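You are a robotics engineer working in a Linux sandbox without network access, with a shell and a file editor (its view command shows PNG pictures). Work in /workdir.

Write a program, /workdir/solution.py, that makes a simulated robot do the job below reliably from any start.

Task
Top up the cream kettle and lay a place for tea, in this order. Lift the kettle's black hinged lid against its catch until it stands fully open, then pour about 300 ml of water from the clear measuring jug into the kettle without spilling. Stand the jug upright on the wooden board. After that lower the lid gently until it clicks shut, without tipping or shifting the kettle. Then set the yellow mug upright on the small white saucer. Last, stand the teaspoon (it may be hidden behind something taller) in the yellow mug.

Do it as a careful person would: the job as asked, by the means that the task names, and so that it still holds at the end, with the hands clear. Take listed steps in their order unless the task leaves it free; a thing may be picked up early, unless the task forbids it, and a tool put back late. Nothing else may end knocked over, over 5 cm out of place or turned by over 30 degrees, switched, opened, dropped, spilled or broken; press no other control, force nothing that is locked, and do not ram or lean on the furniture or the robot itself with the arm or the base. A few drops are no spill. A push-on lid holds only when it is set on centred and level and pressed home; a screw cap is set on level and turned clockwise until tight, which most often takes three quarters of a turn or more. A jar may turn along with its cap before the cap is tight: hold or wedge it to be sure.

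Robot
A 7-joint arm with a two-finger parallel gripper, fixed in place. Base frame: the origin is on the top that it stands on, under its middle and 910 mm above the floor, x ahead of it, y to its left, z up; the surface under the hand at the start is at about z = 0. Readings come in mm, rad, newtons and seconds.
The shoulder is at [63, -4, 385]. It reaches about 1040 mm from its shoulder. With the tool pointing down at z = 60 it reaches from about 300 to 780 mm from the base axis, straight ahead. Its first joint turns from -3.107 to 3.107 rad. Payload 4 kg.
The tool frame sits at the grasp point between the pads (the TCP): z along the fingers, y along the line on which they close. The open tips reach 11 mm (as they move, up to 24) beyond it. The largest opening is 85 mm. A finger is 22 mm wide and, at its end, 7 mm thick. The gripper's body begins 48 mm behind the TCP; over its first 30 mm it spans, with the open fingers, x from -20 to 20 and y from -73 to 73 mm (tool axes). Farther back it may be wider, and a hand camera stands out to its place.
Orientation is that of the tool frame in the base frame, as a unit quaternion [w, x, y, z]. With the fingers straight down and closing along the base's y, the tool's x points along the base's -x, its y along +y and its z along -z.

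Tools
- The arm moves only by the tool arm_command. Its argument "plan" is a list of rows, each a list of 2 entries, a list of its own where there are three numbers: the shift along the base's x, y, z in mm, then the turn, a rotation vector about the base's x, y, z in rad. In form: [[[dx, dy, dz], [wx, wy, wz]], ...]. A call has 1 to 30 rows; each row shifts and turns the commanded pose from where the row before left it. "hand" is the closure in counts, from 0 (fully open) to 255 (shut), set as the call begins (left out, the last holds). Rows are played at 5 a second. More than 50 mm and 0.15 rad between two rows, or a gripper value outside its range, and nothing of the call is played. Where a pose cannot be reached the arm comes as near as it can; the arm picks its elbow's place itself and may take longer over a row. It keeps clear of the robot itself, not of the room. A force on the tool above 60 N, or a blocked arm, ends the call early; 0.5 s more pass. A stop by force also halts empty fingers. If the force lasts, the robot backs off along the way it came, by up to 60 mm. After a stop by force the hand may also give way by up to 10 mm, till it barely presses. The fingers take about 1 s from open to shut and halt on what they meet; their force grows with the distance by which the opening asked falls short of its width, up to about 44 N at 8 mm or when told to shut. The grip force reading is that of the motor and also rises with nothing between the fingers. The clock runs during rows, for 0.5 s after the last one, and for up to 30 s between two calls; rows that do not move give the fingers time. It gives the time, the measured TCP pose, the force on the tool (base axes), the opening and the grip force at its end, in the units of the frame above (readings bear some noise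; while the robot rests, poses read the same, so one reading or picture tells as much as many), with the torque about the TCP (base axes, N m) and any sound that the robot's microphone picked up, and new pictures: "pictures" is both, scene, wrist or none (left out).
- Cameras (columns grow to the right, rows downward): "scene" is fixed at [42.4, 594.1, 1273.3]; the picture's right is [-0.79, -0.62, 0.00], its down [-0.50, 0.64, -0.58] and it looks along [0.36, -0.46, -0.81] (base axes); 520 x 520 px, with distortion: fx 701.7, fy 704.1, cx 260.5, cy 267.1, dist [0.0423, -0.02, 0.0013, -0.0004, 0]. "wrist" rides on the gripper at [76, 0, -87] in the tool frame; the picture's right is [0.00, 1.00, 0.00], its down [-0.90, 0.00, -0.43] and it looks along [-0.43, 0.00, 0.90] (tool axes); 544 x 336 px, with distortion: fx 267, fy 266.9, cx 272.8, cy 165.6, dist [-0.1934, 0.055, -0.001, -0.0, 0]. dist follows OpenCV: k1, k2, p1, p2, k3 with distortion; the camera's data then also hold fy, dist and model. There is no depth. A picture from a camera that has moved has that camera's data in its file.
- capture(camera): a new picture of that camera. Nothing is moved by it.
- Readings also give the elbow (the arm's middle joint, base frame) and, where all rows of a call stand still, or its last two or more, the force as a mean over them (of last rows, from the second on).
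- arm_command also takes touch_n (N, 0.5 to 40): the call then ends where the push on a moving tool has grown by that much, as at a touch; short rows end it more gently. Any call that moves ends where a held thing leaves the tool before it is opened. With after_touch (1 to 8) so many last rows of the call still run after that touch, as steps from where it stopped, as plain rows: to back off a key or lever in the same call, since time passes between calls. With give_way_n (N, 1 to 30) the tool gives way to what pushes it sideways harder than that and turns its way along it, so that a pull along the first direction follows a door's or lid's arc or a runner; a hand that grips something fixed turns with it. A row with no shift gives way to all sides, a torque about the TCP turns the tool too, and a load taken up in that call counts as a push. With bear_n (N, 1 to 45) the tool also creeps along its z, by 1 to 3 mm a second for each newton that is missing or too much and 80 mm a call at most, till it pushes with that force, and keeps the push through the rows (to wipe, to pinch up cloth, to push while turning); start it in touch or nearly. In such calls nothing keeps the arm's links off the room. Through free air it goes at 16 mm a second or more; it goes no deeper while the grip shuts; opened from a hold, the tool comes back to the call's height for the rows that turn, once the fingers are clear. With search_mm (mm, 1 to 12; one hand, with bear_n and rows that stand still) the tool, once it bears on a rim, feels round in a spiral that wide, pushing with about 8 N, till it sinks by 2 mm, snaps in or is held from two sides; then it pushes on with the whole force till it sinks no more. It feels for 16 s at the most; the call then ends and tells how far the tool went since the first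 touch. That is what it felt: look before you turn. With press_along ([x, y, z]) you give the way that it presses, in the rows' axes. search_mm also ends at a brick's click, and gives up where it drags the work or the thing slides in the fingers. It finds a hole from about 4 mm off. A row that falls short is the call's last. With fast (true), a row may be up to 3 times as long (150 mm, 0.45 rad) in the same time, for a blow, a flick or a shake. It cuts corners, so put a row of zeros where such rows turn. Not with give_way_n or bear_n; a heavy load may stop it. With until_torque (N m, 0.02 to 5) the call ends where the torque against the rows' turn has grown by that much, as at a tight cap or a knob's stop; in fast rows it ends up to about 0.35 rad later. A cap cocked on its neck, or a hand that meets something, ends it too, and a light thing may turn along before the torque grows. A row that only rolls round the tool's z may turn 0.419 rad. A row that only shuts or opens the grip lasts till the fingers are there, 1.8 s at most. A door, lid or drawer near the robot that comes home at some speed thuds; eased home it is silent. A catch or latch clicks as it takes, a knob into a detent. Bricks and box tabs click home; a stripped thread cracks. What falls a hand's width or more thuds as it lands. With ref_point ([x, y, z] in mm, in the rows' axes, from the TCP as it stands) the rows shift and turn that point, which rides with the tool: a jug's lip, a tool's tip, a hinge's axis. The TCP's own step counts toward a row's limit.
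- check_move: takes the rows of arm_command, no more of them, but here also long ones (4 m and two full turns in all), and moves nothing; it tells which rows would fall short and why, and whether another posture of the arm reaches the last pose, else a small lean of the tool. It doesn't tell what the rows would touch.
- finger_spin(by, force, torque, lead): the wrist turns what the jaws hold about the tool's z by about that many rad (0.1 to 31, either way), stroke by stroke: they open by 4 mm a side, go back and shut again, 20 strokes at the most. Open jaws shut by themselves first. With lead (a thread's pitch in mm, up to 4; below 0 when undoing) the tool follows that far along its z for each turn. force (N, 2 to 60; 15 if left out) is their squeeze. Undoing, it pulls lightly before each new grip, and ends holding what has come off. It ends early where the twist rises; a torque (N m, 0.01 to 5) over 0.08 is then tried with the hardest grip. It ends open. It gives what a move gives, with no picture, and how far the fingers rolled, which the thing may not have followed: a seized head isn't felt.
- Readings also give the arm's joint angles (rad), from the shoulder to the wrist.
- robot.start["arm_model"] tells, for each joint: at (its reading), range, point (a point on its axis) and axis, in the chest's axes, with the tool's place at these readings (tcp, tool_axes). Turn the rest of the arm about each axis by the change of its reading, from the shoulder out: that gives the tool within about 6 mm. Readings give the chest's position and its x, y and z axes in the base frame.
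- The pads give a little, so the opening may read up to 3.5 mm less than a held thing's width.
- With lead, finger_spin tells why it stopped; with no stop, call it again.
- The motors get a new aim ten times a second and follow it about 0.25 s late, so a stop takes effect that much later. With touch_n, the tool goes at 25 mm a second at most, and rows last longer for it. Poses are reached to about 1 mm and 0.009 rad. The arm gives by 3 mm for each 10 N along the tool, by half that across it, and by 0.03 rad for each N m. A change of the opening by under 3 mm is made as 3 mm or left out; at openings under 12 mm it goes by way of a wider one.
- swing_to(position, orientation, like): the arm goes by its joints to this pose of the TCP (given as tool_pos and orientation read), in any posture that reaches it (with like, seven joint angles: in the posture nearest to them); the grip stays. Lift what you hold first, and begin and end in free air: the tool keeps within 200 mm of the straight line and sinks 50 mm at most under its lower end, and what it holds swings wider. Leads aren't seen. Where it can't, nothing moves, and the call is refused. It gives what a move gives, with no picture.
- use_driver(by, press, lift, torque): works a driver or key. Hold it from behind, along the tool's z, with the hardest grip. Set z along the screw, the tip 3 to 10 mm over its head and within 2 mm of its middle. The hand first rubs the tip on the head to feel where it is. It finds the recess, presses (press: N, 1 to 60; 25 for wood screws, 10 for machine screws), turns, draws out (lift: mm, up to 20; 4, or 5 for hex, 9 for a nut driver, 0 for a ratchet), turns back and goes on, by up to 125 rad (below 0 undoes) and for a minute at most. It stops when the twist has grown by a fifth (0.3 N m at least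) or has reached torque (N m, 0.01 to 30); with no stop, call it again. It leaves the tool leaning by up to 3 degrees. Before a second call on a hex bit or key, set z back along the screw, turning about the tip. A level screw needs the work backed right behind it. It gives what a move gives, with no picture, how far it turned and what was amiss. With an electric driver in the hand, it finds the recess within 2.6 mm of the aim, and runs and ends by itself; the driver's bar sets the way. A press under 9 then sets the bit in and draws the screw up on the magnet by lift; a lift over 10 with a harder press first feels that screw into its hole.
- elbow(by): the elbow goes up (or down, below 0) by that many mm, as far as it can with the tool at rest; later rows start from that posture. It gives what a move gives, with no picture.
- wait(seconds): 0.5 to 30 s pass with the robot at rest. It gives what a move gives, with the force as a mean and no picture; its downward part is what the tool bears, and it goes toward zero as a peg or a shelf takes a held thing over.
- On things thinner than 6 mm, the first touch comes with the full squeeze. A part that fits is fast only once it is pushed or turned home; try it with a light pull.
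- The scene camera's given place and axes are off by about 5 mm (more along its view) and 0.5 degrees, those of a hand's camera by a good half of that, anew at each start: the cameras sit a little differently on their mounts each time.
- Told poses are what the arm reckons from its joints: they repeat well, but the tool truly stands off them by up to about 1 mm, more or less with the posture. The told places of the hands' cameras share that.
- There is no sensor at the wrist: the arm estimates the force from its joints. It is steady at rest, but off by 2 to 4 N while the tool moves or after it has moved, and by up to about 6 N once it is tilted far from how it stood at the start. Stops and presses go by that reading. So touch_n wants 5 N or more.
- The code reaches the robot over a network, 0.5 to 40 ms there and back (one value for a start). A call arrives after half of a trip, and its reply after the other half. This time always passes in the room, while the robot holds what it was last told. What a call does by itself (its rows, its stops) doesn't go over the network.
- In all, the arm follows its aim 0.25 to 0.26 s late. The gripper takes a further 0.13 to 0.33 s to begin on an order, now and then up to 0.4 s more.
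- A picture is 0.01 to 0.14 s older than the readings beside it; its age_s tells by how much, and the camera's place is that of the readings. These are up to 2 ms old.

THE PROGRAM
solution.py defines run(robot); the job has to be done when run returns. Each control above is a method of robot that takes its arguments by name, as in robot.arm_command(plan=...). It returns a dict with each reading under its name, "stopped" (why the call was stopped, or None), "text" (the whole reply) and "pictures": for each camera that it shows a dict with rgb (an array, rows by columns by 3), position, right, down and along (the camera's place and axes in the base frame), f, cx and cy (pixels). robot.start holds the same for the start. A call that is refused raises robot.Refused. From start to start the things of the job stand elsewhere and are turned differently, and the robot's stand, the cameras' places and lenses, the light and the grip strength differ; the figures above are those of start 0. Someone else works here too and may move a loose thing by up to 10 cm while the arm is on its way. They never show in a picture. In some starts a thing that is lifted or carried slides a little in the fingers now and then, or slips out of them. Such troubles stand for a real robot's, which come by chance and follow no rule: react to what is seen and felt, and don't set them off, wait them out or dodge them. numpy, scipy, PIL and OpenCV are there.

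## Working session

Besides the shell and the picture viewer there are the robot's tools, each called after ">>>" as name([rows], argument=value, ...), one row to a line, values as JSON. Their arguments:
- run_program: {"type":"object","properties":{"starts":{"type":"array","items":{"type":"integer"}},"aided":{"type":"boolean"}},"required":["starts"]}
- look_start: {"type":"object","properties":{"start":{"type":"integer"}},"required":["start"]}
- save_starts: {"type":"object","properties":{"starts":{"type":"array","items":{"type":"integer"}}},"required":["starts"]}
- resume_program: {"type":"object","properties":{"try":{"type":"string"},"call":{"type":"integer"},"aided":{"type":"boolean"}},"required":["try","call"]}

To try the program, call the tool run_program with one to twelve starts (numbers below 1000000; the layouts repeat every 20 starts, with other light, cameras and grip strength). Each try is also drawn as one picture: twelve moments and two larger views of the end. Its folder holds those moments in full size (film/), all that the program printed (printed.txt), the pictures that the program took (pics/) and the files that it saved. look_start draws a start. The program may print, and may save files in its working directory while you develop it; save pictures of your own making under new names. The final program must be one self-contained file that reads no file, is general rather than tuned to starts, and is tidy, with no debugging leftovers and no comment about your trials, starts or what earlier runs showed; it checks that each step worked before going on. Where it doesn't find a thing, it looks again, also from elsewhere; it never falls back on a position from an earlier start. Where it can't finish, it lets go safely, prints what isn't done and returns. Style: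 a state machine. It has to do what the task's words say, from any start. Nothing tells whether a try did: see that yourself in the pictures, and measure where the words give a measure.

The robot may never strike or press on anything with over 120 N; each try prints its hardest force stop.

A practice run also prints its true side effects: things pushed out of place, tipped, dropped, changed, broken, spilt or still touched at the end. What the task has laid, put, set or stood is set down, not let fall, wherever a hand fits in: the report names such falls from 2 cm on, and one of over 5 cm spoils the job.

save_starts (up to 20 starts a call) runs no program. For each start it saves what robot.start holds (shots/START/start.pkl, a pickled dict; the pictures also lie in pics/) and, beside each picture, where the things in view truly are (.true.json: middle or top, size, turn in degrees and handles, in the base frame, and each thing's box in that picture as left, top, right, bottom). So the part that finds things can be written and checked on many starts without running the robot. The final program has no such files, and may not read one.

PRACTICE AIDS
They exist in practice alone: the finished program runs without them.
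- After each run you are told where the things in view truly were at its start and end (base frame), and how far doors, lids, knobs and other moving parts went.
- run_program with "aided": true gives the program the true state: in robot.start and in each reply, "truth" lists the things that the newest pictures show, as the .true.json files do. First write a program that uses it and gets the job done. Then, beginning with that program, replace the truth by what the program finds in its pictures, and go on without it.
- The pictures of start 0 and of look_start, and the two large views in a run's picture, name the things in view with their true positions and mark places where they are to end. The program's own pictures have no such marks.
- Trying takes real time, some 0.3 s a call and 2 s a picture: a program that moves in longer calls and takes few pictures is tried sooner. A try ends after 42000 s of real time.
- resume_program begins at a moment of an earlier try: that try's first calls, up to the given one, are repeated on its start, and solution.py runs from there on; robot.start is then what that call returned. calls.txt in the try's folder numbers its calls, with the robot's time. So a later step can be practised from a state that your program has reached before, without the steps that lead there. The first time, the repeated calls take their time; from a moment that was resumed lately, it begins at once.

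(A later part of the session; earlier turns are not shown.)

```bash
cd /workdir && cat src/35_sight.py src/36_shapes.py
```

```text
# ---------------------------------------------------------------- seeing

class Outline:
    """Edges in space, as probes: each a point, a point along the edge and a point outside it.

    The shade tells how the inside of an edge differs from its outside. The edge of a thin rod
    shows beside its probe, by the rod's radius.
    """

    def __init__(self, probes, shades, beside=0.0):
        self.probes = np.asarray(probes, float)
        self.shades, self.beside = np.broadcast_to(shades, len(probes)), np.broadcast_to(beside, len(probes))

    def __add__(self, other):
        return Outline(np.r_[self.probes, other.probes], np.r_[self.shades, other.shades], np.r_[self.beside, other.beside])

    def at(self, pose):
        return Outline(apply(pose, self.probes), self.shades, self.beside)

    def mirrored(self):
        return self + self.at(np.diag([1.0, -1, 1, 1]))


DARKER, LIGHTER, WARMER, BLUER = range(4)
CELL = 3.0


def edge(corners, shade, count, up=Z):
    """An edge through the corners; seen from where up points, its inside is on the left."""
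    corners = np.asarray(corners, float)
    way = np.r_[0, np.cumsum(np.linalg.norm(np.diff(corners, axis=0), axis=1))]
    marks = (np.arange(count)[:, None] + [0.25, 0.5, 0.75]) * way[-1] / count
    points = np.stack([np.interp(marks, way, axis) for axis in corners.T], -1)
    point, along = points[:, 1], unit(points[:, 2] - points[:, 0])
    return Outline(np.stack([point, point + along, point + np.cross(along, up)], 1), shade)


def ring(radius, z, first=0, last=360):
    """Corners of a level circle, or of its arc between two angles in degrees."""
    angles = deg(np.linspace(first, last, 97))
    return np.c_[radius * np.cos(angles), radius * np.sin(angles), np.full(97, z)]


def nudge(change):
    """The pose for a shift (mm) and a small turn (degrees), six numbers."""
    return shift(change[:3]) @ turn(deg(change[3:6]), 1)


class View:
    """A picture of the hand's camera, with the part that the gripper hides left out."""

    def __init__(self, picture, width):
        self.picture = picture
        self.told = shift(picture["position"])
        self.told[:3, :3] = Rotation.from_matrix(np.c_[picture["right"], picture["down"], picture["along"]]).as_matrix()
        self.width = width
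        logs = np.log(picture["rgb"].astype(np.float32) + 12)
        light = cv2.GaussianBlur(logs.mean(2), (0, 0), 0.6)
        warm = cv2.GaussianBlur(logs[..., 0] - logs[..., 2], (0, 0), 0.8)
        self.fields = np.array([-light, light, warm, -warm])
        self.camera = self.tool = self.clear = None

    def seat(self, mount, correction):
        """Place the camera by its mount on the hand and the correction to that, and mask the gripper."""
        self.camera, self.tool = self.told @ correction, self.told @ np.linalg.inv(mount)
        self.clear = np.zeros(self.fields.shape[1:], np.uint8)
        self.clear[3:-3, 3:-3] = 1
        inner, tip = self.width / 2 - 1.5, tip_reach(self.width) + 1.5
        pad = [(x, inner + y, tip + z) for x in (-12, 12) for y, z in ((0, 0), (10, 0), (16, -18), (18, -41), (0, -41))]
        links = [(x, inner + y, tip + z) for x in (-15, 19.5) for y, z in ((1, -47), (23, -47), (59, -82), (1, -82))]
        palm = [(x, y, -58) for x in (0, 30) for y in (0, 24)]
        for part, side in itertools.product((pad, links, palm), (1, -1)):
            self.hide(apply(self.tool, np.multiply(part, [1, side, 1])))
        return self

    def hide(self, points):
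        cv2.fillConvexPoly(self.clear, cv2.convexHull(self.project(points).astype(np.int32)), 0)

    def project(self, points):
        picture, (k1, k2, p1, p2, k3) = self.picture, self.picture["dist"]
        local = (points - self.camera[:3, 3]) @ self.camera[:3, :3]
        x, y = np.moveaxis(np.clip(local[..., :2] / np.maximum(local[..., 2:], 1e-3), -3, 3), -1, 0)
        r = x * x + y * y
        bend = 1 + r * (k1 + r * (k2 + r * k3))
        return np.stack([picture["f"] * (x * bend + 2 * p1 * x * y + p2 * (r + 2 * x * x)) + picture["cx"],
                         picture["fy"] * (y * bend + p1 * (r + 2 * y * y) + 2 * p2 * x * y) + picture["cy"]], -1)

    def shows(self, pixels):
        return ndimage.map_coordinates(self.clear, np.moveaxis(pixels, -1, 0)[::-1], order=0) > 0

    def edges(self, outline, reach):
        """For each probe: its pixel and outward normal, how far off the best edge lies, and its contrast."""
        pixel, along, outside = np.moveaxis(self.project(outline.probes), 1, 0)
        normal = unit((along - pixel)[:, ::-1] * [1, -1] + 1e-9)
        normal *= np.where(np.sum(normal * (outside - pixel), 1) < 0, -1, 1)[:, None]
        steps = np.arange(-reach - 1.25, reach + 1.3, 0.25)
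        scale = self.picture["f"] / np.linalg.norm(outline.probes[:, 0] - self.camera[:3, 3], axis=1)
        beside = np.sign(outline.beside) * np.hypot(outline.beside * scale, 1)
        spots = pixel[:, None] + (beside[:, None] + steps)[..., None] * normal[:, None]
        sideways = normal[:, None, ::-1] * [1, -1]
        layer = np.repeat(outline.shades[:, None], len(steps), 1)
        profile = sum(ndimage.map_coordinates(self.fields, [layer, *np.moveaxis(spots + k * sideways, -1, 0)[::-1]],
                                              order=1, mode="nearest") for k in (-1, 0, 1)) / 3
        drop = ndimage.gaussian_filter1d(profile[:, :-8] - profile[:, 8:], 1.5, axis=1, mode="nearest")
        steps, row = steps[4:-4], np.arange(len(pixel))
        peaks = np.where((drop[:, 1:-1] > drop[:, :-2]) & (drop[:, 1:-1] >= drop[:, 2:]), drop[:, 1:-1], 0)
        best = np.argmax(peaks * np.exp(-(steps[1:-1] / reach) ** 2), 1)
        before, peak, after = (drop[row, best + k] for k in range(3))
        offset = steps[best + 1] + 0.125 * np.clip((after - before) / (2 * peak - before - after + 1e-9), -1, 1)
        contrast = np.where(self.shows(pixel), np.maximum(peaks[row, best], 0), np.nan)
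        return pixel, normal, offset, contrast


def fit(view, shape, spread, reaches=(5, 3, 2, 2), faint=0.04):
    """Lay an outline on the picture's edges. shape gives it for some numbers, which may stray by spread from zero.

    Gives the numbers and the share of the visible probes that then lie on an edge.
    """
    spread = np.asarray(spread, float)
    numbers = np.zeros(len(spread))
    for reach in reaches:
        pixel, normal, offset, contrast = view.edges(shape(numbers), reach)
        slopes = np.array([np.sum((view.project(shape(numbers + step).probes[:, 0]) - pixel) * normal, 1) / 0.01
                           for step in np.diag(0.01 * spread)]).T
        trust = np.nan_to_num(contrast ** 2 / (contrast ** 2 + faint ** 2))
        change = np.zeros(len(spread))
        for slack in np.geomspace(reach, 0.5, 5):
            weight = trust / (1 + ((offset - slopes @ change) / slack) ** 2) ** 2
            change = np.linalg.solve((slopes.T * weight) @ slopes + np.eye(len(spread)),
                                     (slopes.T * weight) @ offset - numbers / spread)
        numbers = numbers + change * spread
    return numbers, agreement(view, shape(numbers), faint)


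def agreement(view, outline, faint):
    """The share of the outline's visible probes that lie on an edge of the picture."""
    pixel, _, offset, contrast = view.edges(outline, 3)
    slack = 1 + 0.7 * np.linalg.norm(view.project(outline.probes[:, 2]) - pixel, axis=1)
    return np.sum((np.abs(offset) < slack) & (contrast > faint)) / max(np.isfinite(contrast).sum(), 0.5 * len(pixel))


def slopes_over(views, ground, shade, faint):
    """How clearly, and which way, the shade falls off over a level grid of points, as the mean of the views."""
    total, seen = np.zeros((2, *ground.shape[:2]), np.float32), np.zeros(ground.shape[:2], np.float32)
    for view in views:
        pixels = view.project(ground).astype(np.float32)
        blur = 0.5 * CELL * view.picture["f"] / max(view.camera[2, 3] - ground[0, 0, 2], 100)
        field = cv2.remap(cv2.GaussianBlur(view.fields[shade], (0, 0), blur), pixels, None, cv2.INTER_LINEAR)
        clear = cv2.erode(cv2.remap(view.clear, pixels, None, cv2.INTER_NEAREST), np.ones((3, 3)))
        slope = 2 * np.array(np.gradient(field)[::-1])
        total -= clear * slope / np.sqrt(cv2.dilate(np.sum(slope ** 2, 0), np.ones((5, 5))) + faint ** 2)
        seen += clear
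    return total / (seen + 0.1 * len(views))


def search(views, thing, centre, span):
    """The likeliest poses of a thing within span of centre, best first.

    A pose scores well only where each of the thing's parts has its edges in the pictures.
    """
    border = int(max(np.abs(part.probes[..., :2]).max() for part in thing.parts) * 1.5 / CELL)
    size = 2 * int(span / CELL) + 1
    marks = (np.arange(size + 2 * border) - border - size // 2) * CELL
    ground = np.stack(np.meshgrid(centre[0] + marks, centre[1] + marks, centre[2:3]), -1)[:, :, 0]
    slopes = [{shade: slopes_over(views, ground + part.probes[:, 0, 2].mean() * Z, shade, thing.faint)
               for shade in set(part.shades)} for part in thing.parts]
    best, yaws = np.zeros((size, size), np.float32), np.zeros((size, size))
    for yaw in deg(np.arange(0, thing.period, thing.yaw_step)):
        score = 1
        for part, maps in zip(thing.parts, slopes):
            own = np.zeros((size, size), np.float32)
            for (point, _, outside), shade in zip(apply(turn(Z, yaw), part.probes), part.shades):
                i, j = np.round(point[1::-1] / CELL).astype(int) + border
                for slope, share in zip(maps[shade], outside - point):
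                    own = cv2.scaleAdd(slope[i:i + size, j:j + size], share / len(part.shades), own)
            score = score * np.maximum(own, 0.02)
        yaws[score > best] = yaw
        best = np.maximum(best, score)
    best = best ** (1 / len(thing.parts))
    peaks = np.argwhere((best == ndimage.maximum_filter(best, int(80 / CELL))) & (best > 0.08))
    peaks = sorted(peaks.tolist(), key=lambda peak: -best[tuple(peak)])[:3]
    return [shift(ground[i + border, j + border]) @ turn(Z, yaws[i, j]) for i, j in peaks]


# The edges of the open fingers' pads in the tool frame, by which the camera's place on the hand is checked.
PADS = (edge([(7, 42.5, 10.6), (-8, 42.5, 10.6)], DARKER, 8, -Y)
        + edge([(-10.7, 42.5, 8), (-10.7, 42.5, -24)], DARKER, 12, -Y)
        + edge([(10.8, 43.9, -24), (10.8, 43.9, 8)], LIGHTER, 12, -X)
        + edge([(10.8, 49.1, 0), (10.8, 49.1, -24)], LIGHTER, 10, -X)
        + edge([(10.8, 48, -26.5), (10.8, 45, -26.5)], LIGHTER, 4, -X)).mirrored()


@dataclass
class Thing:
    """How a thing looks and how much room it takes, in its own frame."""
    outline: Outline        # its exact edges
    parts: list             # its parts' edges as they look from afar
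    faint: float            # the contrast below which such an edge counts for little
    posts: list             # upright posts that cover it
    middle: tuple           # where to look at it,
    distance: float         # from how far
    tilt: float = 0         # and how many degrees off the vertical
    sure: float = 0.7       # the share of its edges that has to be seen
    yaw_step: float = 10    # degrees between the turns that are tried
    period: float = 360     # degrees after which it looks the same


def level(corners, z):
    return [(x, y, z) for x, y in corners]


def lid_turn(angle):
    return turn(Y, angle, LID_PIVOT)


def dark_line(corners, count, half_width):
    middle = edge(corners, DARKER, count).probes
    out = half_width * (middle[:, 2:] - middle[:, :1])
    return Outline(middle + out, DARKER) + Outline(middle - out, LIGHTER)


def dark_rod(corners, count, radius):
    middle = edge(corners, DARKER, count).probes
    return Outline(middle, DARKER, radius) + Outline(middle, LIGHTER, -radius)


LID = edge(ring(59, 196, 15, 133), DARKER, 24).mirrored()
KETTLE_HANDLE = edge(level([(114, 10.8), (70, 10.8)], 183), DARKER, 12).mirrored()
KETTLE_SPOUT = edge(level([(-47, 32), (-60, 19), (-72, 8)], 196), DARKER, 5).mirrored()
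KETTLE_OPENING = edge(ring(54.5, 196, 35, 130), DARKER, 16).mirrored()
JUG_ROUND = ring(58.6, 144, 0, 125)
JUG_SPOUT = [(-40, 42.3, 144), (-49.5, 31.4, 143.6), (-59, 19.5, 144.6), (-65.6, 10, 146.1), (-68.7, 3.6, 147.1), (-69.4, 0, 147.3)]
BOARD_HALF = (edge(level([(129, -78), (129, 78)], BOARD_Z), WARMER, 10)
              + edge(level([(118, 89), (-118, 89)], BOARD_Z), WARMER, 14))
MUG_RIM = edge(ring(37.5, 95), BLUER, 32) + edge(ring(40, 93.5, 20, 340), WARMER, 24) + edge(ring(35.7, 95), DARKER, 16)
MUG_HANDLE = edge(level([(70, 6.6), (46, 7.2)], 74), WARMER, 6).mirrored()
SAUCER_RIM = edge(ring(75, 18), LIGHTER, 64)
SPOON_HANDLE = edge([(20, 2.2, 13), (0, 2.5, 10), (-30, 3.3, 4.5), (-64, 4, 1.5)], DARKER, 14).mirrored()
SPOON_BOWL = [edge(ring(1, 13, first, last) * [22.5, 13.8, 1] + [46.5, 0, 0], DARKER, 4).mirrored()
              for first, last in ((0, 50), (50, 120), (120, 160))]

KETTLE_POSTS = [(0, 0, 60, 198), (0, 0, 78, 90), (-62, 0, 18, 197), (85, 0, 12, 190), (105, 0, 12, 190),
                (128, 0, 12, 170), (55, -97, 22, 30)]

THINGS = {
    "kettle": Thing(LID + KETTLE_HANDLE + KETTLE_SPOUT, [LID + KETTLE_SPOUT, KETTLE_HANDLE], 0.3,
                    KETTLE_POSTS + [(-13, 0, 13, 227)], (30, 0, 197), 260, yaw_step=5),
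    "jug": Thing((dark_rod(JUG_ROUND, 22, 0.85) + dark_rod(JUG_SPOUT, 14, 0.85)).mirrored(),
                 [dark_line(JUG_ROUND[10:], 12, 3).mirrored(), dark_line(JUG_SPOUT[2:], 4, 3).mirrored()], 0.06,
                 [(0, 0, 60, 146), (-58, 0, 14, 146), (88, 0, 14, 140)], (10, 0, 100), 280, tilt=30, yaw_step=5),
    "board": Thing(BOARD_HALF + BOARD_HALF.at(HALF_TURN), [BOARD_HALF, BOARD_HALF.at(HALF_TURN)], 0.2,
                   [(x, y, 36, BOARD_Z) for x in (-100, -50, 0, 50, 100) for y in (-60, 0, 60)],
                   (0, 0, BOARD_Z), 340, sure=0.6, yaw_step=3, period=180),
    "mug": Thing(MUG_RIM + MUG_HANDLE, [edge(ring(34.5, 95), BLUER, 24), edge(ring(42, 75), WARMER, 24), MUG_HANDLE],
                 0.25, [(0, 0, 40, 95), (62, 0, 16, 85)], (10, 0, 70), 260),
    "saucer": Thing(SAUCER_RIM, [SAUCER_RIM], 0.04, [(0, 0, 75, 19)], (0, 0, 10), 300, period=1),
    "spoon": Thing(sum(SPOON_BOWL, SPOON_HANDLE), [SPOON_HANDLE] + SPOON_BOWL, 0.2,
                   [(x, 0, 22, 14) for x in (-50, -15, 20, 50)], (0, 0, 5), 310, sure=0.6, yaw_step=4),
}
OPEN_KETTLE = Thing(KETTLE_OPENING + KETTLE_SPOUT + dark_rod([(114, 0, 182), (84, 0, 182)], 6, 10.5)
                    + edge(ring(59, 196, 50, 133), DARKER, 12).mirrored().at(lid_turn(LID_OPEN)),
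                    [KETTLE_OPENING, KETTLE_SPOUT], 0.3,
                    KETTLE_POSTS + [(57, y, 14, 304) for y in (-45, -22, 0, 22, 45)] + [(72, 0, 15, 290)],
                    (-10, 0, 197), 330, sure=0.6, yaw_step=5)


def water_line(z):
    radius = 46.2 + 0.081 * z
    return edge(ring(radius, z), DARKER, 48) + edge(ring(radius + 0.8, z), BLUER, 48)
```

```bash
cd /workdir && cat src/40_eyes.py src/50_moves.py
```

```text
# Spots on the counter to look at, as (bearing in degrees, distance, degrees off the vertical).
SURVEY = [(-25, 780, 10), (10, 780, 10), (45, 780, 10), (35, 400, 0), (-15, 400, 0)]
WIDER_SURVEY = [(-42, 600, 0), (-30, 850, 20), (-8, 900, 20), (28, 850, 20), (65, 650, 0), (70, 350, 0), (10, 550, 0)]
WITHIN_REACH = 1000


class Eyes:
    """Finds the things with the hand's camera and keeps track of where they stand."""

    def __init__(self, motion):
        self.motion, self.arm = motion, motion.arm
        self.places, self.rivals, self.keep_out = {}, {}, []
        self.lid = 0.0
        self.first = View(motion.reading["pictures"]["wrist"], motion.width)
        self.mount, self.correction = np.linalg.inv(motion.pose) @ self.first.told, np.eye(4)

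    def thing(self, name):
        return OPEN_KETTLE if name == "kettle" and self.lid > LID_OPEN / 2 else THINGS[name]

    def posts(self, *without):
        return self.keep_out + [(*apply(place, [x, y, 0])[:2], radius, place[2, 3] + height)
                                for name, place in self.places.items() if name not in without
                                for x, y, radius, height in self.thing(name).posts]

    def fence_off(self):
        """Keep the arm away from the sink's side of the board, where bottles and the tap stand."""
        board, jug = (self.arm.bearing(self.places[name][:3, 3]) for name in ("board", "jug"))
        bearings = board + np.sign(board - jug) * deg([37, 62, 85])
        self.keep_out = [(*(self.arm.foot + distance * np.array([np.cos(bearing), np.sin(bearing)])), 70, height)
                         for bearing, height in zip(bearings, (200, 430, 430)) for distance in (270, 380, 490)]

    def support(self, name, place):
        """The height of what a thing stands on at this place."""
        for under, height, half_size in (("board", BOARD_Z, (130, 90)), ("saucer", SAUCER_Z, (25, 25))):
            if name not in ("board", "saucer") and under in self.places:
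                if np.all(np.abs(apply(np.linalg.inv(self.places[under]), place[:3, 3])[:2]) < half_size):
                    return height
        return 0

    def snap(self):
        picture = self.motion.robot.capture(camera="wrist")["pictures"]["wrist"]
        return View(picture, self.motion.width).seat(self.mount, self.correction)

    def view_from(self, attitudes, aims, target, distance, onward=()):
        """Take a picture with the hand in one of the attitudes, and the target in line with one of the camera's aims."""
        options = [dict(path=[shift(target - apply(attitude @ self.mount, farther * distance * aim)) @ attitude],
                        cost=cost + 8 * (farther - 1))
                   for (attitude, cost), aim, farther in itertools.product(attitudes, aims, (1, 1.2, 1.45, 1.75, 2.1))]
        posts = self.posts()
        self.motion.reach(self.arm.ranked(options, posts + [CLUTTER], self.motion.balls), posts, onward)
        return self.snap()

    def look(self, target, distance, tilt):
        """Take a picture of a point from so far away, and so many degrees off the vertical."""
        home = self.arm.bearing(target) + np.pi
        attitudes = [(pinch(target, home + deg(side), deg(25.5 + tilt + more), 0, 0), abs(side) / 60 + abs(more) / 10)
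                     for side, more in itertools.product((0, 30, -30, 60, -60), (0, 12, -12, 24, -24))]
        return self.view_from(attitudes, [Z], target, distance)

    def peek(self, target, distance, onward):
        """Take a picture of a point past what the hand holds, which stays as upright as it is."""
        load = self.motion.load[:, :3]
        aside = np.copysign(1, -load[:, 1].mean())
        aims = unit(np.array([(0, -0.36, 1), (0.4 * aside, -0.2, 1), (0.6 * aside, -0.05, 1)]))
        attitudes = [(turn(Z, deg(side)) @ self.motion.pose, abs(side) / 180) for side in range(-180, 180, 20)]
        view = self.view_from(attitudes, aims, target, distance, onward)
        view.hide(apply(view.tool, load))
        return view

    def survey(self, spots):
        return [self.look(apply(turn(Z, deg(bearing)), distance * X), 600, tilt) for bearing, distance, tilt in spots]

    def calibrate(self, views):
        """Find how the camera really sits on the hand, from where the open fingers show in the pictures."""
        mean = copy.copy(views[0])
        mean.fields = np.mean([view.fields for view in views], 0)
        mean.camera, mean.clear = np.eye(4), np.ones(mean.fields.shape[1:], np.uint8)
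        numbers, _ = fit(mean, lambda change: PADS.at(np.linalg.inv(self.mount @ nudge(change))),
                         [1.5, 1.5, 3, 0.3, 0.3, 0.3], (12, 8, 5, 3, 2, 2), 0.1)
        self.correction = nudge(numbers)
        for view in views:
            view.seat(self.mount, self.correction)

    def candidates(self, name, views):
        found = search(views, self.thing(name), (600, 100, 0), 700)
        return [place for place in found if np.hypot(*place[:2, 3]) < WITHIN_REACH]

    def take_stock(self):
        views = [self.first] + self.survey(SURVEY)
        self.calibrate(views)
        self.rivals = {name: self.candidates(name, views) for name in THINGS}
        self.places = {name: found.pop(0) for name, found in self.rivals.items() if found}

    def guesses(self, name):
        """Places where a thing may be: where it was, what else looked like it, and what new surveys show."""
        if name in self.places:
            yield self.places[name]
        yield from self.rivals.pop(name, [])
        for spots in (SURVEY, WIDER_SURVEY):
            yield from self.candidates(name, self.survey(spots))

    def match(self, name, view, guesses):
        """The thing's exact place in the view if it stands close to one of the guesses, else None."""
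        thing, best, most = self.thing(name), None, self.thing(name).sure
        for guess in guesses:
            place = stand(*guess[:2, 3], yaw_of(guess), self.support(name, guess))
            numbers, share = fit(view, lambda change: thing.outline.at(place @ stand(*change[:2], deg(change[2]))),
                                 [5, 5, 8], faint=min(thing.faint / 2, 0.05))
            if share > most:
                best, most = place @ stand(*numbers[:2], deg(numbers[2])), share + 0.05
        return best

    def locate(self, name):
        """Look at a thing from close by and note its place; gives the view."""
        thing = self.thing(name)
        for guess in self.guesses(name):
            for farther, tilt in ((1, 0), (1, 0), (1.5, 12)):
                view = self.look(apply(guess, thing.middle), farther * thing.distance, thing.tilt + tilt)
                place = self.match(name, view, [guess] + search([view], thing, guess[:3, 3], 150))
                if place is not None and gap(place, guess) < 40:
                    self.places[name] = place
                    return view
                guess = guess if place is None else place
        raise Trouble(f"the {name} was not found")

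    def recheck(self, name, onward):
        """With the hand full, look whether a thing has been moved. It has if two pictures agree on a new place."""
        thing, guess = self.thing(name), self.places[name]
        for farther in (1, 1.15, 1.4):
            try:
                view = self.peek(apply(guess, thing.middle), farther * thing.distance, onward)
            except NoWay:
                return
            place = self.match(name, view, [self.places[name], guess] + search([view], thing, self.places[name][:3, 3], 120))
            if place is None:
                continue
            if gap(place, self.places[name]) < 8:
                return
            if gap(place, guess) < 8:
                self.places[name] = place
                return
            guess = place

    def confirm(self, name, view):
        """Make sure that the view shows a thing at its place, and refine that."""
        place = self.match(name, view, [self.places[name]])
        if place is None or gap(place, self.places[name]) > 8:
            raise Trouble(f"the {name} is no longer where it was")
        self.places[name] = place
        return place

    def lid_angle(self, view):
        """How far the lid stands open, as the view shows it."""
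        def lid(rough, change):
            outline = LID.at(lid_turn(rough + deg(change[0]))) + KETTLE_HANDLE
            return outline.at(self.places["kettle"] @ stand(*change[1:3], deg(change[3])))
        fits = {rough: fit(view, lambda change: lid(rough, change), [4, 3, 3, 2], (16, 10, 5, 3, 2), 0.1)
                for rough in np.linspace(0, LID_OPEN, 11)}
        rough = max(fits, key=lambda angle: fits[angle][1])
        return rough + deg(fits[rough][0][0])

    def water_ml(self, view):
        """How much water the standing jug holds, from the height of its surface in the view."""
        def line(z):
            return water_line(z).at(self.places["jug"])
        rough = max(np.arange(2, 125, 1.5), key=lambda z: np.nanmean(np.minimum(view.edges(line(z), 2)[3], 0.1)))
        numbers, _ = fit(view, lambda change: line(rough + change[0]), [5], (3, 2, 2), 0.03)
        return np.interp(rough + numbers[0], JUG_MARKS, 125 * np.arange(len(JUG_MARKS)))

    def grip_on(self, name, grip):
        """How the hand holds a thing now (the tool's pose in the thing's frame), given how it held it before."""
        view, thing = self.snap(), THINGS[name]

        def slid(change):
            return shift([0, 0, 10]) @ nudge(change) @ shift([0, 0, -10]) @ np.linalg.inv(grip)
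        numbers, share = fit(view, lambda change: thing.outline.at(view.tool @ slid(change)),
                             [4, 0.6, 4, 4, 4, 4], (24, 24, 12, 8, 5, 3, 3), 0.1)
        return np.linalg.inv(slid(numbers)) if share > 0.35 else grip


# ---------------------------------------------------------------- ways to handle the things
# A move is a dict with the tool's grip in the held thing's frame, and its own path in the frame of a standing thing.

CARRY_HEIGHT = 210
JUG_GRIPS = list(itertools.product((90, -90), (55, 60, 65)))
MUG_LEANS = (35, 45, 55)
SPOON_GRIPS = [(25, 0), (35, 0), (45, 0), (25, 1), (35, 1)]


def taking(grip, lift=CARRY_HEIGHT, **notes):
    return dict(notes, grip=grip, own=[backed(grip, 100), backed(grip, 50), grip, raised(grip, lift / 2), raised(grip, lift)])


def setting(grip, goal, drop=CARRY_HEIGHT, **notes):
    down = goal @ grip
    return dict(notes, goal=goal, own=[raised(down, drop), raised(down, drop / 2), down, backed(down, 50), backed(down, 100)])


def lid_moves(first, last):
    """Pinches of the knob that take the lid from one angle to another."""
    moves = []
    for bearing, lean in itertools.product(range(0, 360, 30), (15, 30)):
        pinched = pinch(KNOB, deg(bearing), deg(lean), 0, tip_reach(KNOB_WIDTH) - 8)
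        arc = [lid_turn(angle) @ pinched for angle in np.linspace(first, last, 9)]
        moves.append(dict(grip=arc[0], own=[backed(arc[0], 100), backed(arc[0], 50), *arc,
                                            backed(arc[-1], 50), backed(arc[-1], 100)]))
    return moves


def jug_grip(side, lean):
    """A pinch of the handle from one side, with one finger through it, so that the jug cannot swing."""
    return pinch([96, 0, 80], deg(side), deg(lean), 0, 10 - 0.6 * (lean - 55))


def jug_pushes():
    """Pinches of the handle from above, by which the jug can be turned where it stands."""
    return [pinch([94, 0, 110], 0, deg(lean), flip, 5) for lean, flip in
            ((0, 0), (0, 1), (20, 0), (20, 1), (-20, 0), (-20, 1), (45, 0))]


def pouring(bearing, tilt):
    """The jug's pose in the kettle's frame: its lip over the opening, as low as its body allows."""
    height = np.interp(tilt, deg([0, 30, 45, 55, 65]), [385, 320, 270, 240, 226])
    return turn(Z, bearing) @ shift([-15, 0, height]) @ HALF_TURN @ turn(Y, -tilt) @ shift(-JUG_LIP)


def pour_moves(grip):
    return [dict(bearing=bearing, cost=abs(bearing), own=[pouring(bearing, tilt) @ grip for tilt in deg(range(0, 91, 15))])
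            for bearing in deg(range(-60, 61, 15))]


def jug_settings(grip):
    return [setting(grip, stand(x, 0, yaw, BOARD_Z), cost=abs(x) / 40) for x in (0, -35, 35) for yaw in deg(range(0, 360, 15))]


def kept_ml(tilt):
    """How much water stays in the jug at this tilt."""
    z = np.arange(1.5, JUG_LIP[2])
    radius = 46 + 0.081 * z
    reach = np.clip((JUG_WEIR_X + (JUG_LIP[2] - z) / np.tan(tilt)) / radius, -1, 1)
    return np.sum(radius ** 2 * (np.pi - np.arccos(reach) + reach * np.sqrt(1 - reach ** 2))) / 1000


def tilt_keeping(ml):
    tilts = deg(np.arange(90, 5, -1))
    return np.interp(ml, [kept_ml(tilt) for tilt in tilts], tilts)


def mug_grip(bearing, lean):
    return pinch([0, 0, 78], deg(bearing), deg(lean), 0, 0)


def mug_settings(grip):
    return [setting(grip, stand(0, 0, yaw, SAUCER_Z)) for yaw in deg(range(0, 360, 15))]


def spoon_grip(lean, flip):
    """A pinch of the handle with the fingers' lowest corner just above the counter."""
    return pinch([-20 + 6 * np.sign(lean), 0, 1 + 11 * abs(np.sin(deg(lean)))], np.pi, deg(lean), flip, tip_reach(SPOON_WIDTH))


def spoon_settings(grip):
    """Ways to stand the spoon in the mug, upright or a little aslant, with the fingers clear of the rim."""
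    lean = np.degrees(np.arctan2(grip[0, 2], -grip[2, 2]))
    return [setting(grip, turn(Z, deg(bearing)) @ shift([tip, 0, MUG_FLOOR_Z + 2]) @ turn(Y, deg(90 - slant)) @ shift(-SPOON_TIP),
                    cost=max(0, 45 - lean - slant) / 10)
            for bearing in range(0, 360, 15) for slant, tip in ((0, -10), (10, 5), (18, 17)) if lean + slant > 33]


# What is done at each thing with another in the hand.
USES = {"kettle": pour_moves, "board": jug_settings, "saucer": mug_settings, "mug": spoon_settings}


def cover(posts):
    """Balls that cover upright posts."""
    return np.array([(x + (radius - 12) * np.cos(angle), y + (radius - 12) * np.sin(angle), z, 13)
                     for x, y, radius, height in posts for z in np.linspace(12, height - 12, 1 + height // 60)
                     for angle in np.linspace(0, 2 * np.pi, 1 + radius // 7, endpoint=False)])


def load_of(name, grip):
    """Balls in the tool frame that cover a held thing."""
    balls = cover(THINGS[name].posts)
    return np.c_[apply(np.linalg.inv(grip), balls[:, :3]), balls[:, 3]]
```

```bash
cd /workdir && cat src/60_job.py dev/log.py
```

```text
# ---------------------------------------------------------------- the job

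STEPS = ["open the lid", "pour the water", "stand the jug on the board", "shut the lid",
         "set the mug on the saucer", "stand the spoon in the mug"]
MOST_VISITS = 7
POUR_SLACK_ML = 35
EMPTY_WIDTH = 1.5
YIELD = 0.2  # mm that the hand gives way for each newton


class Job:
    """The state machine. Each state is a method that gives the next state, or raises Trouble to be tried again."""

    def __init__(self, robot):
        self.motion = Motion(robot)
        self.arm, self.eyes = self.motion.arm, Eyes(self.motion)
        self.done = 0
        self.held = self.grip = self.origin = self.opening = self.free_force = None
        self.water = self.water_to_keep = self.jug_home = None
        self.more_tilt = 0

    def run(self):
        state, visits = self.take_stock, Counter()
        while state and visits[state] < MOST_VISITS:
            visits[state] += 1
            try:
                state = state()
            except Trouble as trouble:
                print(f"{state.__name__}: {trouble}")
                self.recover()
                if self.held and visits[state] % 2 == 0:
                    self.put_back()
        if state:
            self.give_up()

    # ------------------------------------------------------------ states

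    def take_stock(self):
        self.eyes.take_stock()
        for name in ("board", "jug"):
            self.eyes.locate(name)
        self.eyes.fence_off()
        return self.open_lid

    def open_lid(self):
        self.eyes.locate("kettle")
        self.swing_lid(LID_OPEN, np.linspace(self.eyes.lid, LID_OPEN + deg(1), 10)[1:])
        self.done = 1
        return self.take_jug

    def take_jug(self):
        self.eyes.locate("kettle")
        self.water = self.eyes.water_ml(self.eyes.locate("jug"))
        if self.water_to_keep is None:
            self.water_to_keep, self.jug_home = max(self.water - POUR_ML, 0), self.eyes.places["jug"]
        to_pour = self.water > self.water_to_keep + POUR_SLACK_ML
        targets = ("kettle", "board") if to_pour else ("board",)
        moves = self.worth(taking(grip, uses=[self.uses(name, "jug", grip) for name in targets])
                           for grip in itertools.starmap(jug_grip, JUG_GRIPS))
        options = self.leading_on("jug", self.rank("jug", moves))
        if not options:
            self.turn_round("jug", jug_pushes(), 45, (15, 26), 2, moves)
            return self.take_jug
        self.lift("jug", options, 21, (6, 15))
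        return self.pour if to_pour else self.stand_jug

    def pour(self):
        if not self.held:
            return self.take_jug
        bearing = self.bring("kettle", "board")["bearing"]
        first, last = tilt_keeping(self.water) - deg(8), tilt_keeping(self.water_to_keep) + self.more_tilt
        try:
            for tilt, pace in ((first, NEAR_PACE), (last - deg(3), POUR_PACE), (last, POUR_PACE)):
                self.tip(bearing, tilt, pace)
            self.motion.rest(3)
            self.water, self.done = self.water_to_keep, 2
        finally:
            self.tip(bearing, deg(45), NEAR_PACE)
            self.tip(bearing, 0, NEAR_PACE)
        return self.stand_jug

    def stand_jug(self):
        if not self.held:
            return self.take_jug
        self.set_down("board")
        return self.check_jug

    def check_jug(self):
        self.water = self.eyes.water_ml(self.eyes.locate("jug"))
        self.eyes.locate("board")
        place = apply(np.linalg.inv(self.eyes.places["board"]), self.eyes.places["jug"][:3, 3])
        if self.water > self.water_to_keep + POUR_SLACK_ML:
            self.more_tilt += 0.7 * (tilt_keeping(self.water_to_keep) - tilt_keeping(self.water))
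            return self.take_jug
        if np.any(np.abs(place[:2]) > (75, 35)):
            return self.take_jug
        self.done = 3
        return self.shut_lid

    def shut_lid(self):
        self.eyes.locate("kettle")
        self.swing_lid(0, [*np.arange(self.eyes.lid, deg(5), -deg(10))[1:], *deg([4, 2, 1, 0, -1, -2, -3])])
        self.done = 4
        return self.take_mug

    def take_mug(self):
        self.eyes.locate("saucer")
        self.eyes.locate("mug")
        uses = {lean: self.uses("saucer", "mug", mug_grip(0, lean)) for lean in MUG_LEANS}
        moves = self.worth(taking(mug_grip(bearing, lean), uses=[uses[lean]], cost=abs(lean - 45) / 20)
                           for bearing in (*range(-54, 55, 12), *range(126, 235, 12)) for lean in MUG_LEANS)
        self.lift("mug", self.leading_on("mug", self.rank("mug", moves, OPEN_HAND)), 85, (MUG_WIDTH - 6, MUG_WIDTH + 3))
        return self.set_mug

    def set_mug(self):
        if not self.held:
            return self.take_mug
        self.set_down("saucer")
        return self.check_mug

    def check_mug(self):
        self.eyes.confirm("saucer", self.eyes.locate("mug"))
        if gap(self.eyes.places["mug"], raised(self.eyes.places["saucer"], SAUCER_Z)) > 8:
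            return self.take_mug
        self.done = 5
        return self.take_spoon

    def take_spoon(self):
        self.eyes.locate("spoon")
        moves = self.worth(taking(spoon_grip(lean, flip), cost=flip / 2, uses=[self.uses("mug", "spoon", spoon_grip(lean, flip))])
                           for lean, flip in SPOON_GRIPS)
        options = self.leading_on("spoon", self.rank("spoon", moves))
        if not options:
            grips = [spoon_grip(lean, flip) for lean in (-45, -30, -10, 10) for flip in (0, 1)]
            self.turn_round("spoon", grips, 22, (1.5, 10), 25, moves)
            return self.take_spoon
        self.lift("spoon", options, 22, (1.5, 10))
        return self.stand_spoon

    def stand_spoon(self):
        if not self.held:
            return self.take_spoon
        self.set_down("mug", overshoot=0)
        return self.check_spoon

    def check_spoon(self):
        self.eyes.locate("mug")
        self.done = 6
        return None

    # ------------------------------------------------------------ planning

    def rank(self, name, moves, balls=HAND_BALLS, held=None):
        """The moves at a thing that the arm can make, best first, clear of all things but the one handled."""
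        options = [dict(move, path=self.eyes.places[name] @ np.array(move["own"])) for move in moves]
        return self.arm.ranked(options, self.eyes.posts(held or name), balls)

    def uses(self, name, held, grip):
        """The ranked moves at a thing that can be made with another, held by this grip."""
        moves, balls = USES[name](grip), cover(THINGS[held].posts)
        if name == "board":
            place, posts = self.eyes.places[name], self.eyes.posts(name, held)
            moves = [move for move in moves if room(apply(place @ move["goal"], balls[:, :3]), balls[:, 3], posts) > 10]
        return self.rank(name, moves, OPEN_HAND if held == "mug" else HAND_BALLS, held)

    def leading_on(self, name, options):
        """The best of the ranked takings after which the thing can be carried on to its uses, as a list of one or none."""
        posts = self.eyes.posts(name) + [CLUTTER]
        for option in self.motion.handiest(options)[:20]:
            balls = np.r_[HAND_BALLS, load_of(name, option["grip"])]
            if any(self.motion.ways_to_carry(option["last"], option["uses"], posts, balls)):
                return [option]
        return []

    @staticmethod
    def worth(moves):
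        """The takings that can be put to their uses, the cheaper the better the first use goes."""
        return [dict(move, cost=move.get("cost", 0) - move["uses"][0][0]["score"]) for move in moves if all(move["uses"])]

    # ------------------------------------------------------------ handling

    def grasp(self, name, options, opening, widths):
        """Close the fingers on a thing by the best of the options; gives that option."""
        option = self.motion.reach(options, self.eyes.posts())
        place = self.eyes.confirm(name, self.eyes.snap())
        self.opening = opening
        self.motion.open_to(opening)
        self.motion.go([place @ backed(option["grip"], 70), place @ option["grip"]], NEAR_PACE, touch_n=12)
        self.free_force = self.motion.force
        self.motion.open_to(0)
        if not widths[0] < self.motion.width < widths[1]:
            raise Trouble(f"the fingers missed their grip on the {name}")
        return option

    def release(self):
        """Open the fingers and draw them back."""
        self.held = self.motion.load = None
        if self.opening:
            self.motion.open_to(self.opening)
            self.motion.glide([backed(self.motion.pose, 100)], NEAR_PACE)
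            self.opening = None
        self.motion.open_to(85)

    def lift(self, name, options, opening, widths):
        option = self.grasp(name, options, opening, widths)
        self.held, self.grip = name, option["grip"]
        self.motion.load = load_of(name, self.grip)
        self.origin = self.eyes.places.pop(name)
        self.motion.go([raised(self.origin @ self.grip, 12)], FINE_PACE)
        self.motion.go([raised(self.origin @ self.grip, CARRY_HEIGHT)], NEAR_PACE)

    def check_grip(self):
        """Make sure that the fingers still hold their thing, and see how it sits in them now."""
        if self.motion.width < EMPTY_WIDTH:
            raise Trouble(f"the {self.held} slipped out of the fingers")
        self.grip = self.eyes.grip_on(self.held, self.grip)

    def tip(self, bearing, tilt, pace):
        """Take the jug over the kettle from the tilt that it has to another."""
        self.check_grip()
        now = np.arccos(np.clip((self.motion.pose @ np.linalg.inv(self.grip))[2, 2], -1, 1))
        self.motion.go([self.eyes.places["kettle"] @ pouring(bearing, step) @ self.grip
                        for step in np.linspace(now, tilt, 2 + int(abs(tilt - now) / deg(5)))], pace)

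    def bring(self, name, *later):
        """Carry the held thing to where its best use at another begins, with a look at that on the way; gives the move."""
        self.check_grip()
        stages = [self.uses(target, self.held, self.grip) for target in (name, *later)]
        self.eyes.recheck(name, stages)
        return self.motion.reach(self.uses(name, self.held, self.grip), self.eyes.posts(), stages[1:])

    def set_down(self, name, overshoot=8):
        """Set the held thing down on or in another."""
        goal = self.bring(name)["goal"]
        self.check_grip()
        self.lower(self.eyes.places[name] @ goal, overshoot)

    def lower(self, goal, overshoot):
        self.motion.go([raised(goal @ self.grip, 12)], NEAR_PACE, touch_n=12)
        self.motion.glide([raised(goal @ self.grip, -overshoot)], TOUCH_PACE, touch_n=7)
        self.eyes.places[self.held] = goal
        self.release()

    def swing_lid(self, goal, angles):
        """Lead the lid by its knob through the angles till it clicks shut or is through, and see if it stays at the goal."""
        options = self.rank("kettle", lid_moves(self.eyes.lid, goal))
        self.grasp("kettle", options, 50, (KNOB_WIDTH - 4, KNOB_WIDTH + 3))
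        kettle, clicked = self.eyes.places["kettle"], False
        try:
            for now, then in zip([self.eyes.lid, *angles], angles):
                along = unit(kettle[:3, :3] @ np.cross(Y, apply(lid_turn(now), KNOB) - LID_PIVOT))
                push = self.motion.force - self.free_force
                eased = shift(YIELD * (push - along * (push @ along))) @ self.motion.pose
                self.motion.go([kettle @ lid_turn(step) @ np.linalg.inv(kettle) @ eased for step in np.linspace(0, then - now, 3)[1:]],
                               FINE_PACE if then > deg(5) else TOUCH_PACE)
                clicked = "click" in self.motion.reading["text"]
                if clicked and then < now < deg(12):
                    break
        finally:
            self.release()
            self.eyes.lid = self.eyes.lid_angle(self.eyes.snap())
        if abs(self.eyes.lid - goal) > deg(10 if goal or clicked else 1.5):
            raise Trouble(f"the lid stands at {np.degrees(self.eyes.lid):.0f} degrees")
        self.eyes.lid = goal

    def turn_round(self, name, grips, opening, widths, lift, moves):
        """Shift and turn a thing on the counter till one of the moves can be made on it."""
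        place, posts = self.eyes.places[name], self.eyes.posts(name)
        inland = [self.eyes.places[other][:2, 3] for other in ("kettle", "board") if other in self.eyes.places]
        spots = [place[:2, 3]] + [place[:2, 3] + share * (toward - place[:2, 3])
                                  for toward in inland + [self.jug_home[:2, 3]] for share in (0.15, 0.3, 0.5, 0.8)]
        balls, ways = cover(THINGS[name].posts), []
        for spot, angle in itertools.product(spots, deg(range(-210, 211, 30))):
            way = [shift([*(share * (spot - place[:2, 3])), 0]) @ place @ turn(Z, share * angle) for share in np.linspace(0, 1, 11)]
            if room(np.array([apply(pose, balls[:, :3]) for pose in way[1:]]), balls[:, 3], posts).min() > 12:
                ways.append(way)
        ends = self.arm.ranked([dict(move, way=way, path=way[-1] @ np.array(move["own"]),
                                     cost=move["cost"] + gap(way[0], way[-1]) / 100) for way in ways for move in moves], posts)
        options = [dict(grip=grip, way=end["way"], cost=-end["score"],
                        path=[place @ backed(grip, 100), *(pose @ grip for pose in end["way"]), end["way"][-1] @ backed(grip, 100)])
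                   for end in {id(end["way"]): end for end in ends[::-1]}.values() for grip in grips]
        useful = (option for option in self.arm.ranked(options, posts)[:20]
                  if self.leading_on(name, [end for end in ends if end["way"] is option["way"]]))
        option = self.grasp(name, list(itertools.islice(useful, 1)), opening, widths)
        way = [pose @ np.linalg.inv(place) @ self.eyes.places[name] for pose in option["way"]]
        self.motion.go([raised(pose @ option["grip"], lift) for pose in way] + [way[-1] @ option["grip"]], (6, 0.06))
        self.eyes.places[name] = way[-1]
        self.release()

    # ------------------------------------------------------------ trouble

    def recover(self):
        """Get the hand up and clear, with its thing if it still has that."""
        if self.held and self.motion.width < EMPTY_WIDTH:
            under = self.motion.pose @ np.linalg.inv(self.grip)
            self.eyes.places[self.held] = stand(*under[:2, 3], yaw_of(under))
            self.held = None
        if self.held:
            height = (self.motion.pose @ np.linalg.inv(self.grip))[2, 3]
            self.motion.glide([raised(self.motion.pose, max(CARRY_HEIGHT - height, 10))], NEAR_PACE)
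        else:
            self.release()

    def put_back(self):
        """Set the held thing down where it was taken from, or else right where it is."""
        back = dict(path=self.origin @ np.array(setting(self.grip, np.eye(4))["own"]))
        try:
            self.motion.reach(self.arm.ranked([back], self.eyes.posts()), self.eyes.posts())
            self.lower(self.origin, 8)
        except Trouble:
            self.motion.glide([raised(self.motion.pose, -self.motion.pose[2, 3])], FINE_PACE, touch_n=7)
            self.eyes.places[self.held] = self.motion.pose @ np.linalg.inv(self.grip)
            self.release()

    def give_up(self):
        if self.held:
            self.put_back()
        print("Not done:", ", ".join(STEPS[self.done:]))


def run(robot):
    Job(robot).run()


# ---- dev logging (not part of the final program)
import pickle, sys, traceback
LOG, CALLS = [], []
MAXCALLS = 330
class Spy:
    def __init__(s, robot): s.r = robot; s.start = robot.start; s.Refused = robot.Refused; s.truth = None; s.n = 0
    def __getattr__(s, name):
        def call(**k):
            f = sys._getframe(1); st = []
            while f:
                if f.f_code.co_name not in ('run', '<module>', 'command', 'glide', 'go', 'call', 'snap', '<listcomp>', '<genexpr>', 'w') and 'self' in f.f_locals and isinstance(f.f_locals['self'], (Job, Eyes, Motion)):
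                    nm = f.f_locals.get('name'); st.append(f.f_code.co_name + (':' + nm if isinstance(nm, str) else ''))
                f = f.f_back
            s.tag = '/'.join(st[::-1]); s.n += 1
            if s.n > MAXCALLS: raise RuntimeError('too many calls')
            r = getattr(s.r, name)(**k); s.truth = r.get('truth')
            if name == 'check_move':
                if 'short' in r['text']: print(s.n, s.tag, r['text'][:130])
            elif name != 'capture':
                keys = ('time_s','tool_pos','orientation','ft_force','wrist_torque','width','grasp_force','joint angles','elbow','chest position','chest axes','mean force')
                note = [l for l in r['text'].split('\n') if l.split(':')[0] not in keys and l.strip()]
                CALLS.append(dict(n=s.n, tag=s.tag, name=name, rows=len(k.get('plan', [])), note=note, **{q: r[q] for q in ('time_s', 'tool_pos', 'ft_force', 'wrist_torque', 'width', 'grasp_force', 'joint angles', 'stopped')}))
            return r
        return call
def run(robot):
    spy = Spy(robot); job = Job(spy); e = job.eyes
    def hook(name):
        f = getattr(e, name)
        def w(*a):
            r = f(*a)
            if name == 'snap':
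                LOG.append(dict(n=spy.n, tag=spy.tag, pic=r.picture, tool=job.motion.pose, width=job.motion.width, truth=spy.truth, mount=e.mount, cor=e.correction, places=dict(e.places), lid=e.lid, grip=job.grip, held=job.held, res=[]))
            else:
                LOG[-1]['res'].append((name, [x for x in a if not isinstance(x, View)], r))
            return r
        setattr(e, name, w)
    for name in ('snap', 'match', 'lid_angle', 'water_ml', 'grip_on', 'spoon_in_mug'):
        if hasattr(e, name): hook(name)
    try:
        if 'SETUP' in globals(): SETUP(job, robot)
        job.run()
    except Exception: traceback.print_exc(limit=-3)
    finally:
        pickle.dump(LOG, open('log.pkl', 'wb')); pickle.dump(CALLS, open('calls.pkl', 'wb'))
        print('done', job.done, 't', job.motion.reading['time_s'], 'ml', [round(r[2]) for l in LOG for r in l['res'] if r[0] == 'water_ml'], 'lid', [round(float(np.degrees(r[2])), 1) for l in LOG for r in l['res'] if r[0] == 'lid_angle'])
```

```bash
cd /workdir && ls runs/ | tail -20; ls runs/015_start0; python3 dev/calls.py 015_start0 55 80; cat dev/calls.py; cat dev/lg.py
```

```text
008_start1
008_start2
008_start3
008_start4
008_start5
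008_start6
008_start7
008_start8
008_start9
009_start4
010_start4
010_start7
011_start7
012_start12
012_start4
013_start12
013_start4
014_start12
015_start0
015_start12
calls.pkl
calls.txt
film
film.png
log.pkl
pics
printed.txt
solution.py
55 take_jug/turn_round:jug/grasp:jug a 9 t99 [420, 199, 114] F [-0.8, -0.2, 0.8] w 44.8 0  
56 take_jug/turn_round:jug/grasp:jug/open_to a 3 t101 [421, 200, 114] F [-0.7, 1.1, 0.7] w 22.0 43  
57 take_jug/turn_round:jug a 22 t106 [461, 114, 115] F [-1.3, -0.8, -0.8] w 22.0 45  
58 take_jug/turn_round:jug/release/open_to a 3 t108 [461, 114, 115] F [-1.4, 0.2, -0.7] w 44.5 0  
59 take_jug/turn_round:jug/release a 9 t110 [461, 114, 215] F [-0.5, -1.0, -2.0] w 44.5 0  
60 take_jug/turn_round:jug/release/open_to a 3 t112 [461, 114, 215] F [-0.5, -1.0, -2.0] w 85.1 0  
62 take_jug/locate:kettle/look/view_from/travel a 18 t116 [579, -39, 416] F [-0.4, 0.2, -1.2] w 85.1 0  
65 take_jug/locate:jug/look/view_from/travel a 28 t123 [364, 40, 252] F [0.3, -0.7, 1.2] w 85.1 0  
67 take_jug/lift:jug/grasp:jug/travel a 8 t127 [392, 18, 421] F [-0.5, -0.8, -1.9] w 85.1 0  
68 take_jug/lift:jug/grasp:jug/travel/swing s 0 t137 [533, -39, 421] F [-0.4, -1.1, -0.5] w 85.1 0  
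69 take_jug/lift:jug/grasp:jug/travel a 8 t139 [487, -4, 177] F [-0.3, -0.8, 0.0] w 85.1 0 stopped in row 8: the force on the tool passed its limit at 60 N (the  ['stops so far: 1, the hardest at 60 N']
70 recover/release/open_to a 3 t140 [486, -4, 178] F [0.0, -0.7, -0.2] w 85.1 0  ['stops so far: 1, the hardest at 60 N']
72 take_jug/locate:kettle/look/view_from/travel a 15 t144 [593, -66, 417] F [-0.9, -1.3, -1.2] w 85.1 0  ['stops so far: 1, the hardest at 60 N']
75 take_jug/locate:jug/look/view_from/travel a 15 t148 [360, 9, 231] F [0.0, -1.0, 0.8] w 85.1 0  ['stops so far: 1, the hardest at 60 N']
78 take_jug/lift:jug/grasp:jug/travel a 4 t150 [455, 19, 133] F [0.1, -1.2, 0.5] w 85.1 0  ['stops so far: 1, the hardest at 60 N']
80 take_jug/lift:jug/grasp:jug/open_to a 3 t152 [456, 18, 133] F [0.1, -0.4, 0.5] w 20.7 0  ['stops so far: 1, the hardest at 60 N']
import sys,pickle,numpy as np
C=pickle.load(open(f'runs/{sys.argv[1]}/calls.pkl','rb')); a=int(sys.argv[2]) if len(sys.argv)>2 and sys.argv[2].isdigit() else 0; b=int(sys.argv[3]) if len(sys.argv)>3 else 10**6
pat=sys.argv[2] if len(sys.argv)>2 and not sys.argv[2].isdigit() else ''
for c in C:
    if a<=c['n']<=b and any(p in c['tag'] for p in pat.split('|')):
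        print(c['n'],c['tag'].replace('/reach','')[-44:],c['name'][:1],c['rows'],'t%.0f'%c['time_s'],np.round(c['tool_pos']).astype(int).tolist(),'F',c['ft_force'],'w',c['width'],round(c['grasp_force']),(c['stopped'] or '')[:70],[n[:110] for n in c['note'] if 'allow' not in n and not n.startswith('stopped')] or '')
exec(open('/workdir/dev/data.py').read())
for f in sorted(glob.glob('/workdir/src/[4-9]*.py')): exec(open(f).read())
def logs(run):
    L=pickle.load(open(f'/workdir/runs/{run}/log.pkl','rb'))
    for l in L:
        l['view']=View(l['pic'],l['width']).seat(l['mount'],L[-1]['cor']); l['T']={t['name']:t for t in l['truth'] or []}; l['poses']=poses_of(l['truth'] or [])
    return L
def six(M): return np.r_[M[:3,3],np.degrees(Rotation.from_matrix(M[:3,:3]).as_rotvec())].round(1)
def thing_of(l,n): return OPEN_KETTLE if n=='kettle' and l['lid']>.7 else THINGS[n]
def pic(l,k=1):
    o=[]
    for f,a,r in l['res']:
        if f=='match' and r is not None: o.append(thing_of(l,a[0]).outline.at(r))
        if f=='grip_on': o.append(THINGS[a[0]].outline.at(l['view'].tool@np.linalg.inv(r)))
    im=draw(l['view'],o,k); cv2.putText(im,f"{l['n']} {l['tag']}",(3,12),0,.42,(0,255,255),1); return im
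if __name__=='__main__' and sys.argv[0].endswith('lg.py'):
    pat=sys.argv[1].split('|'); ims=[]
    for run in sys.argv[3:]:
        for l in logs(run):
            if any(p==str(l['n']) if p.isdigit() else p in l['tag'] for p in pat):
                ims.append(pic(l))
                for f,a,r in l['res']:
                    if f=='grip_on': print(run,l['n'],f,a[0],six(a[1]@np.linalg.inv(r)),{k:v for k,v in l['T'].get(NAMES[a[0]],{}).items() if k in('centre','tilt','yaw')},'est',apply(l['view'].tool@np.linalg.inv(r),[-OFF.get(NAMES[a[0]],0),0,{'jug':72.5,'mug':47.5}.get(a[0],7)]).round(),np.degrees(np.arccos((l['view'].tool@np.linalg.inv(r))[2,2])).round(1))
    mont(ims,int(sys.argv[2]),'view/a.png')
```

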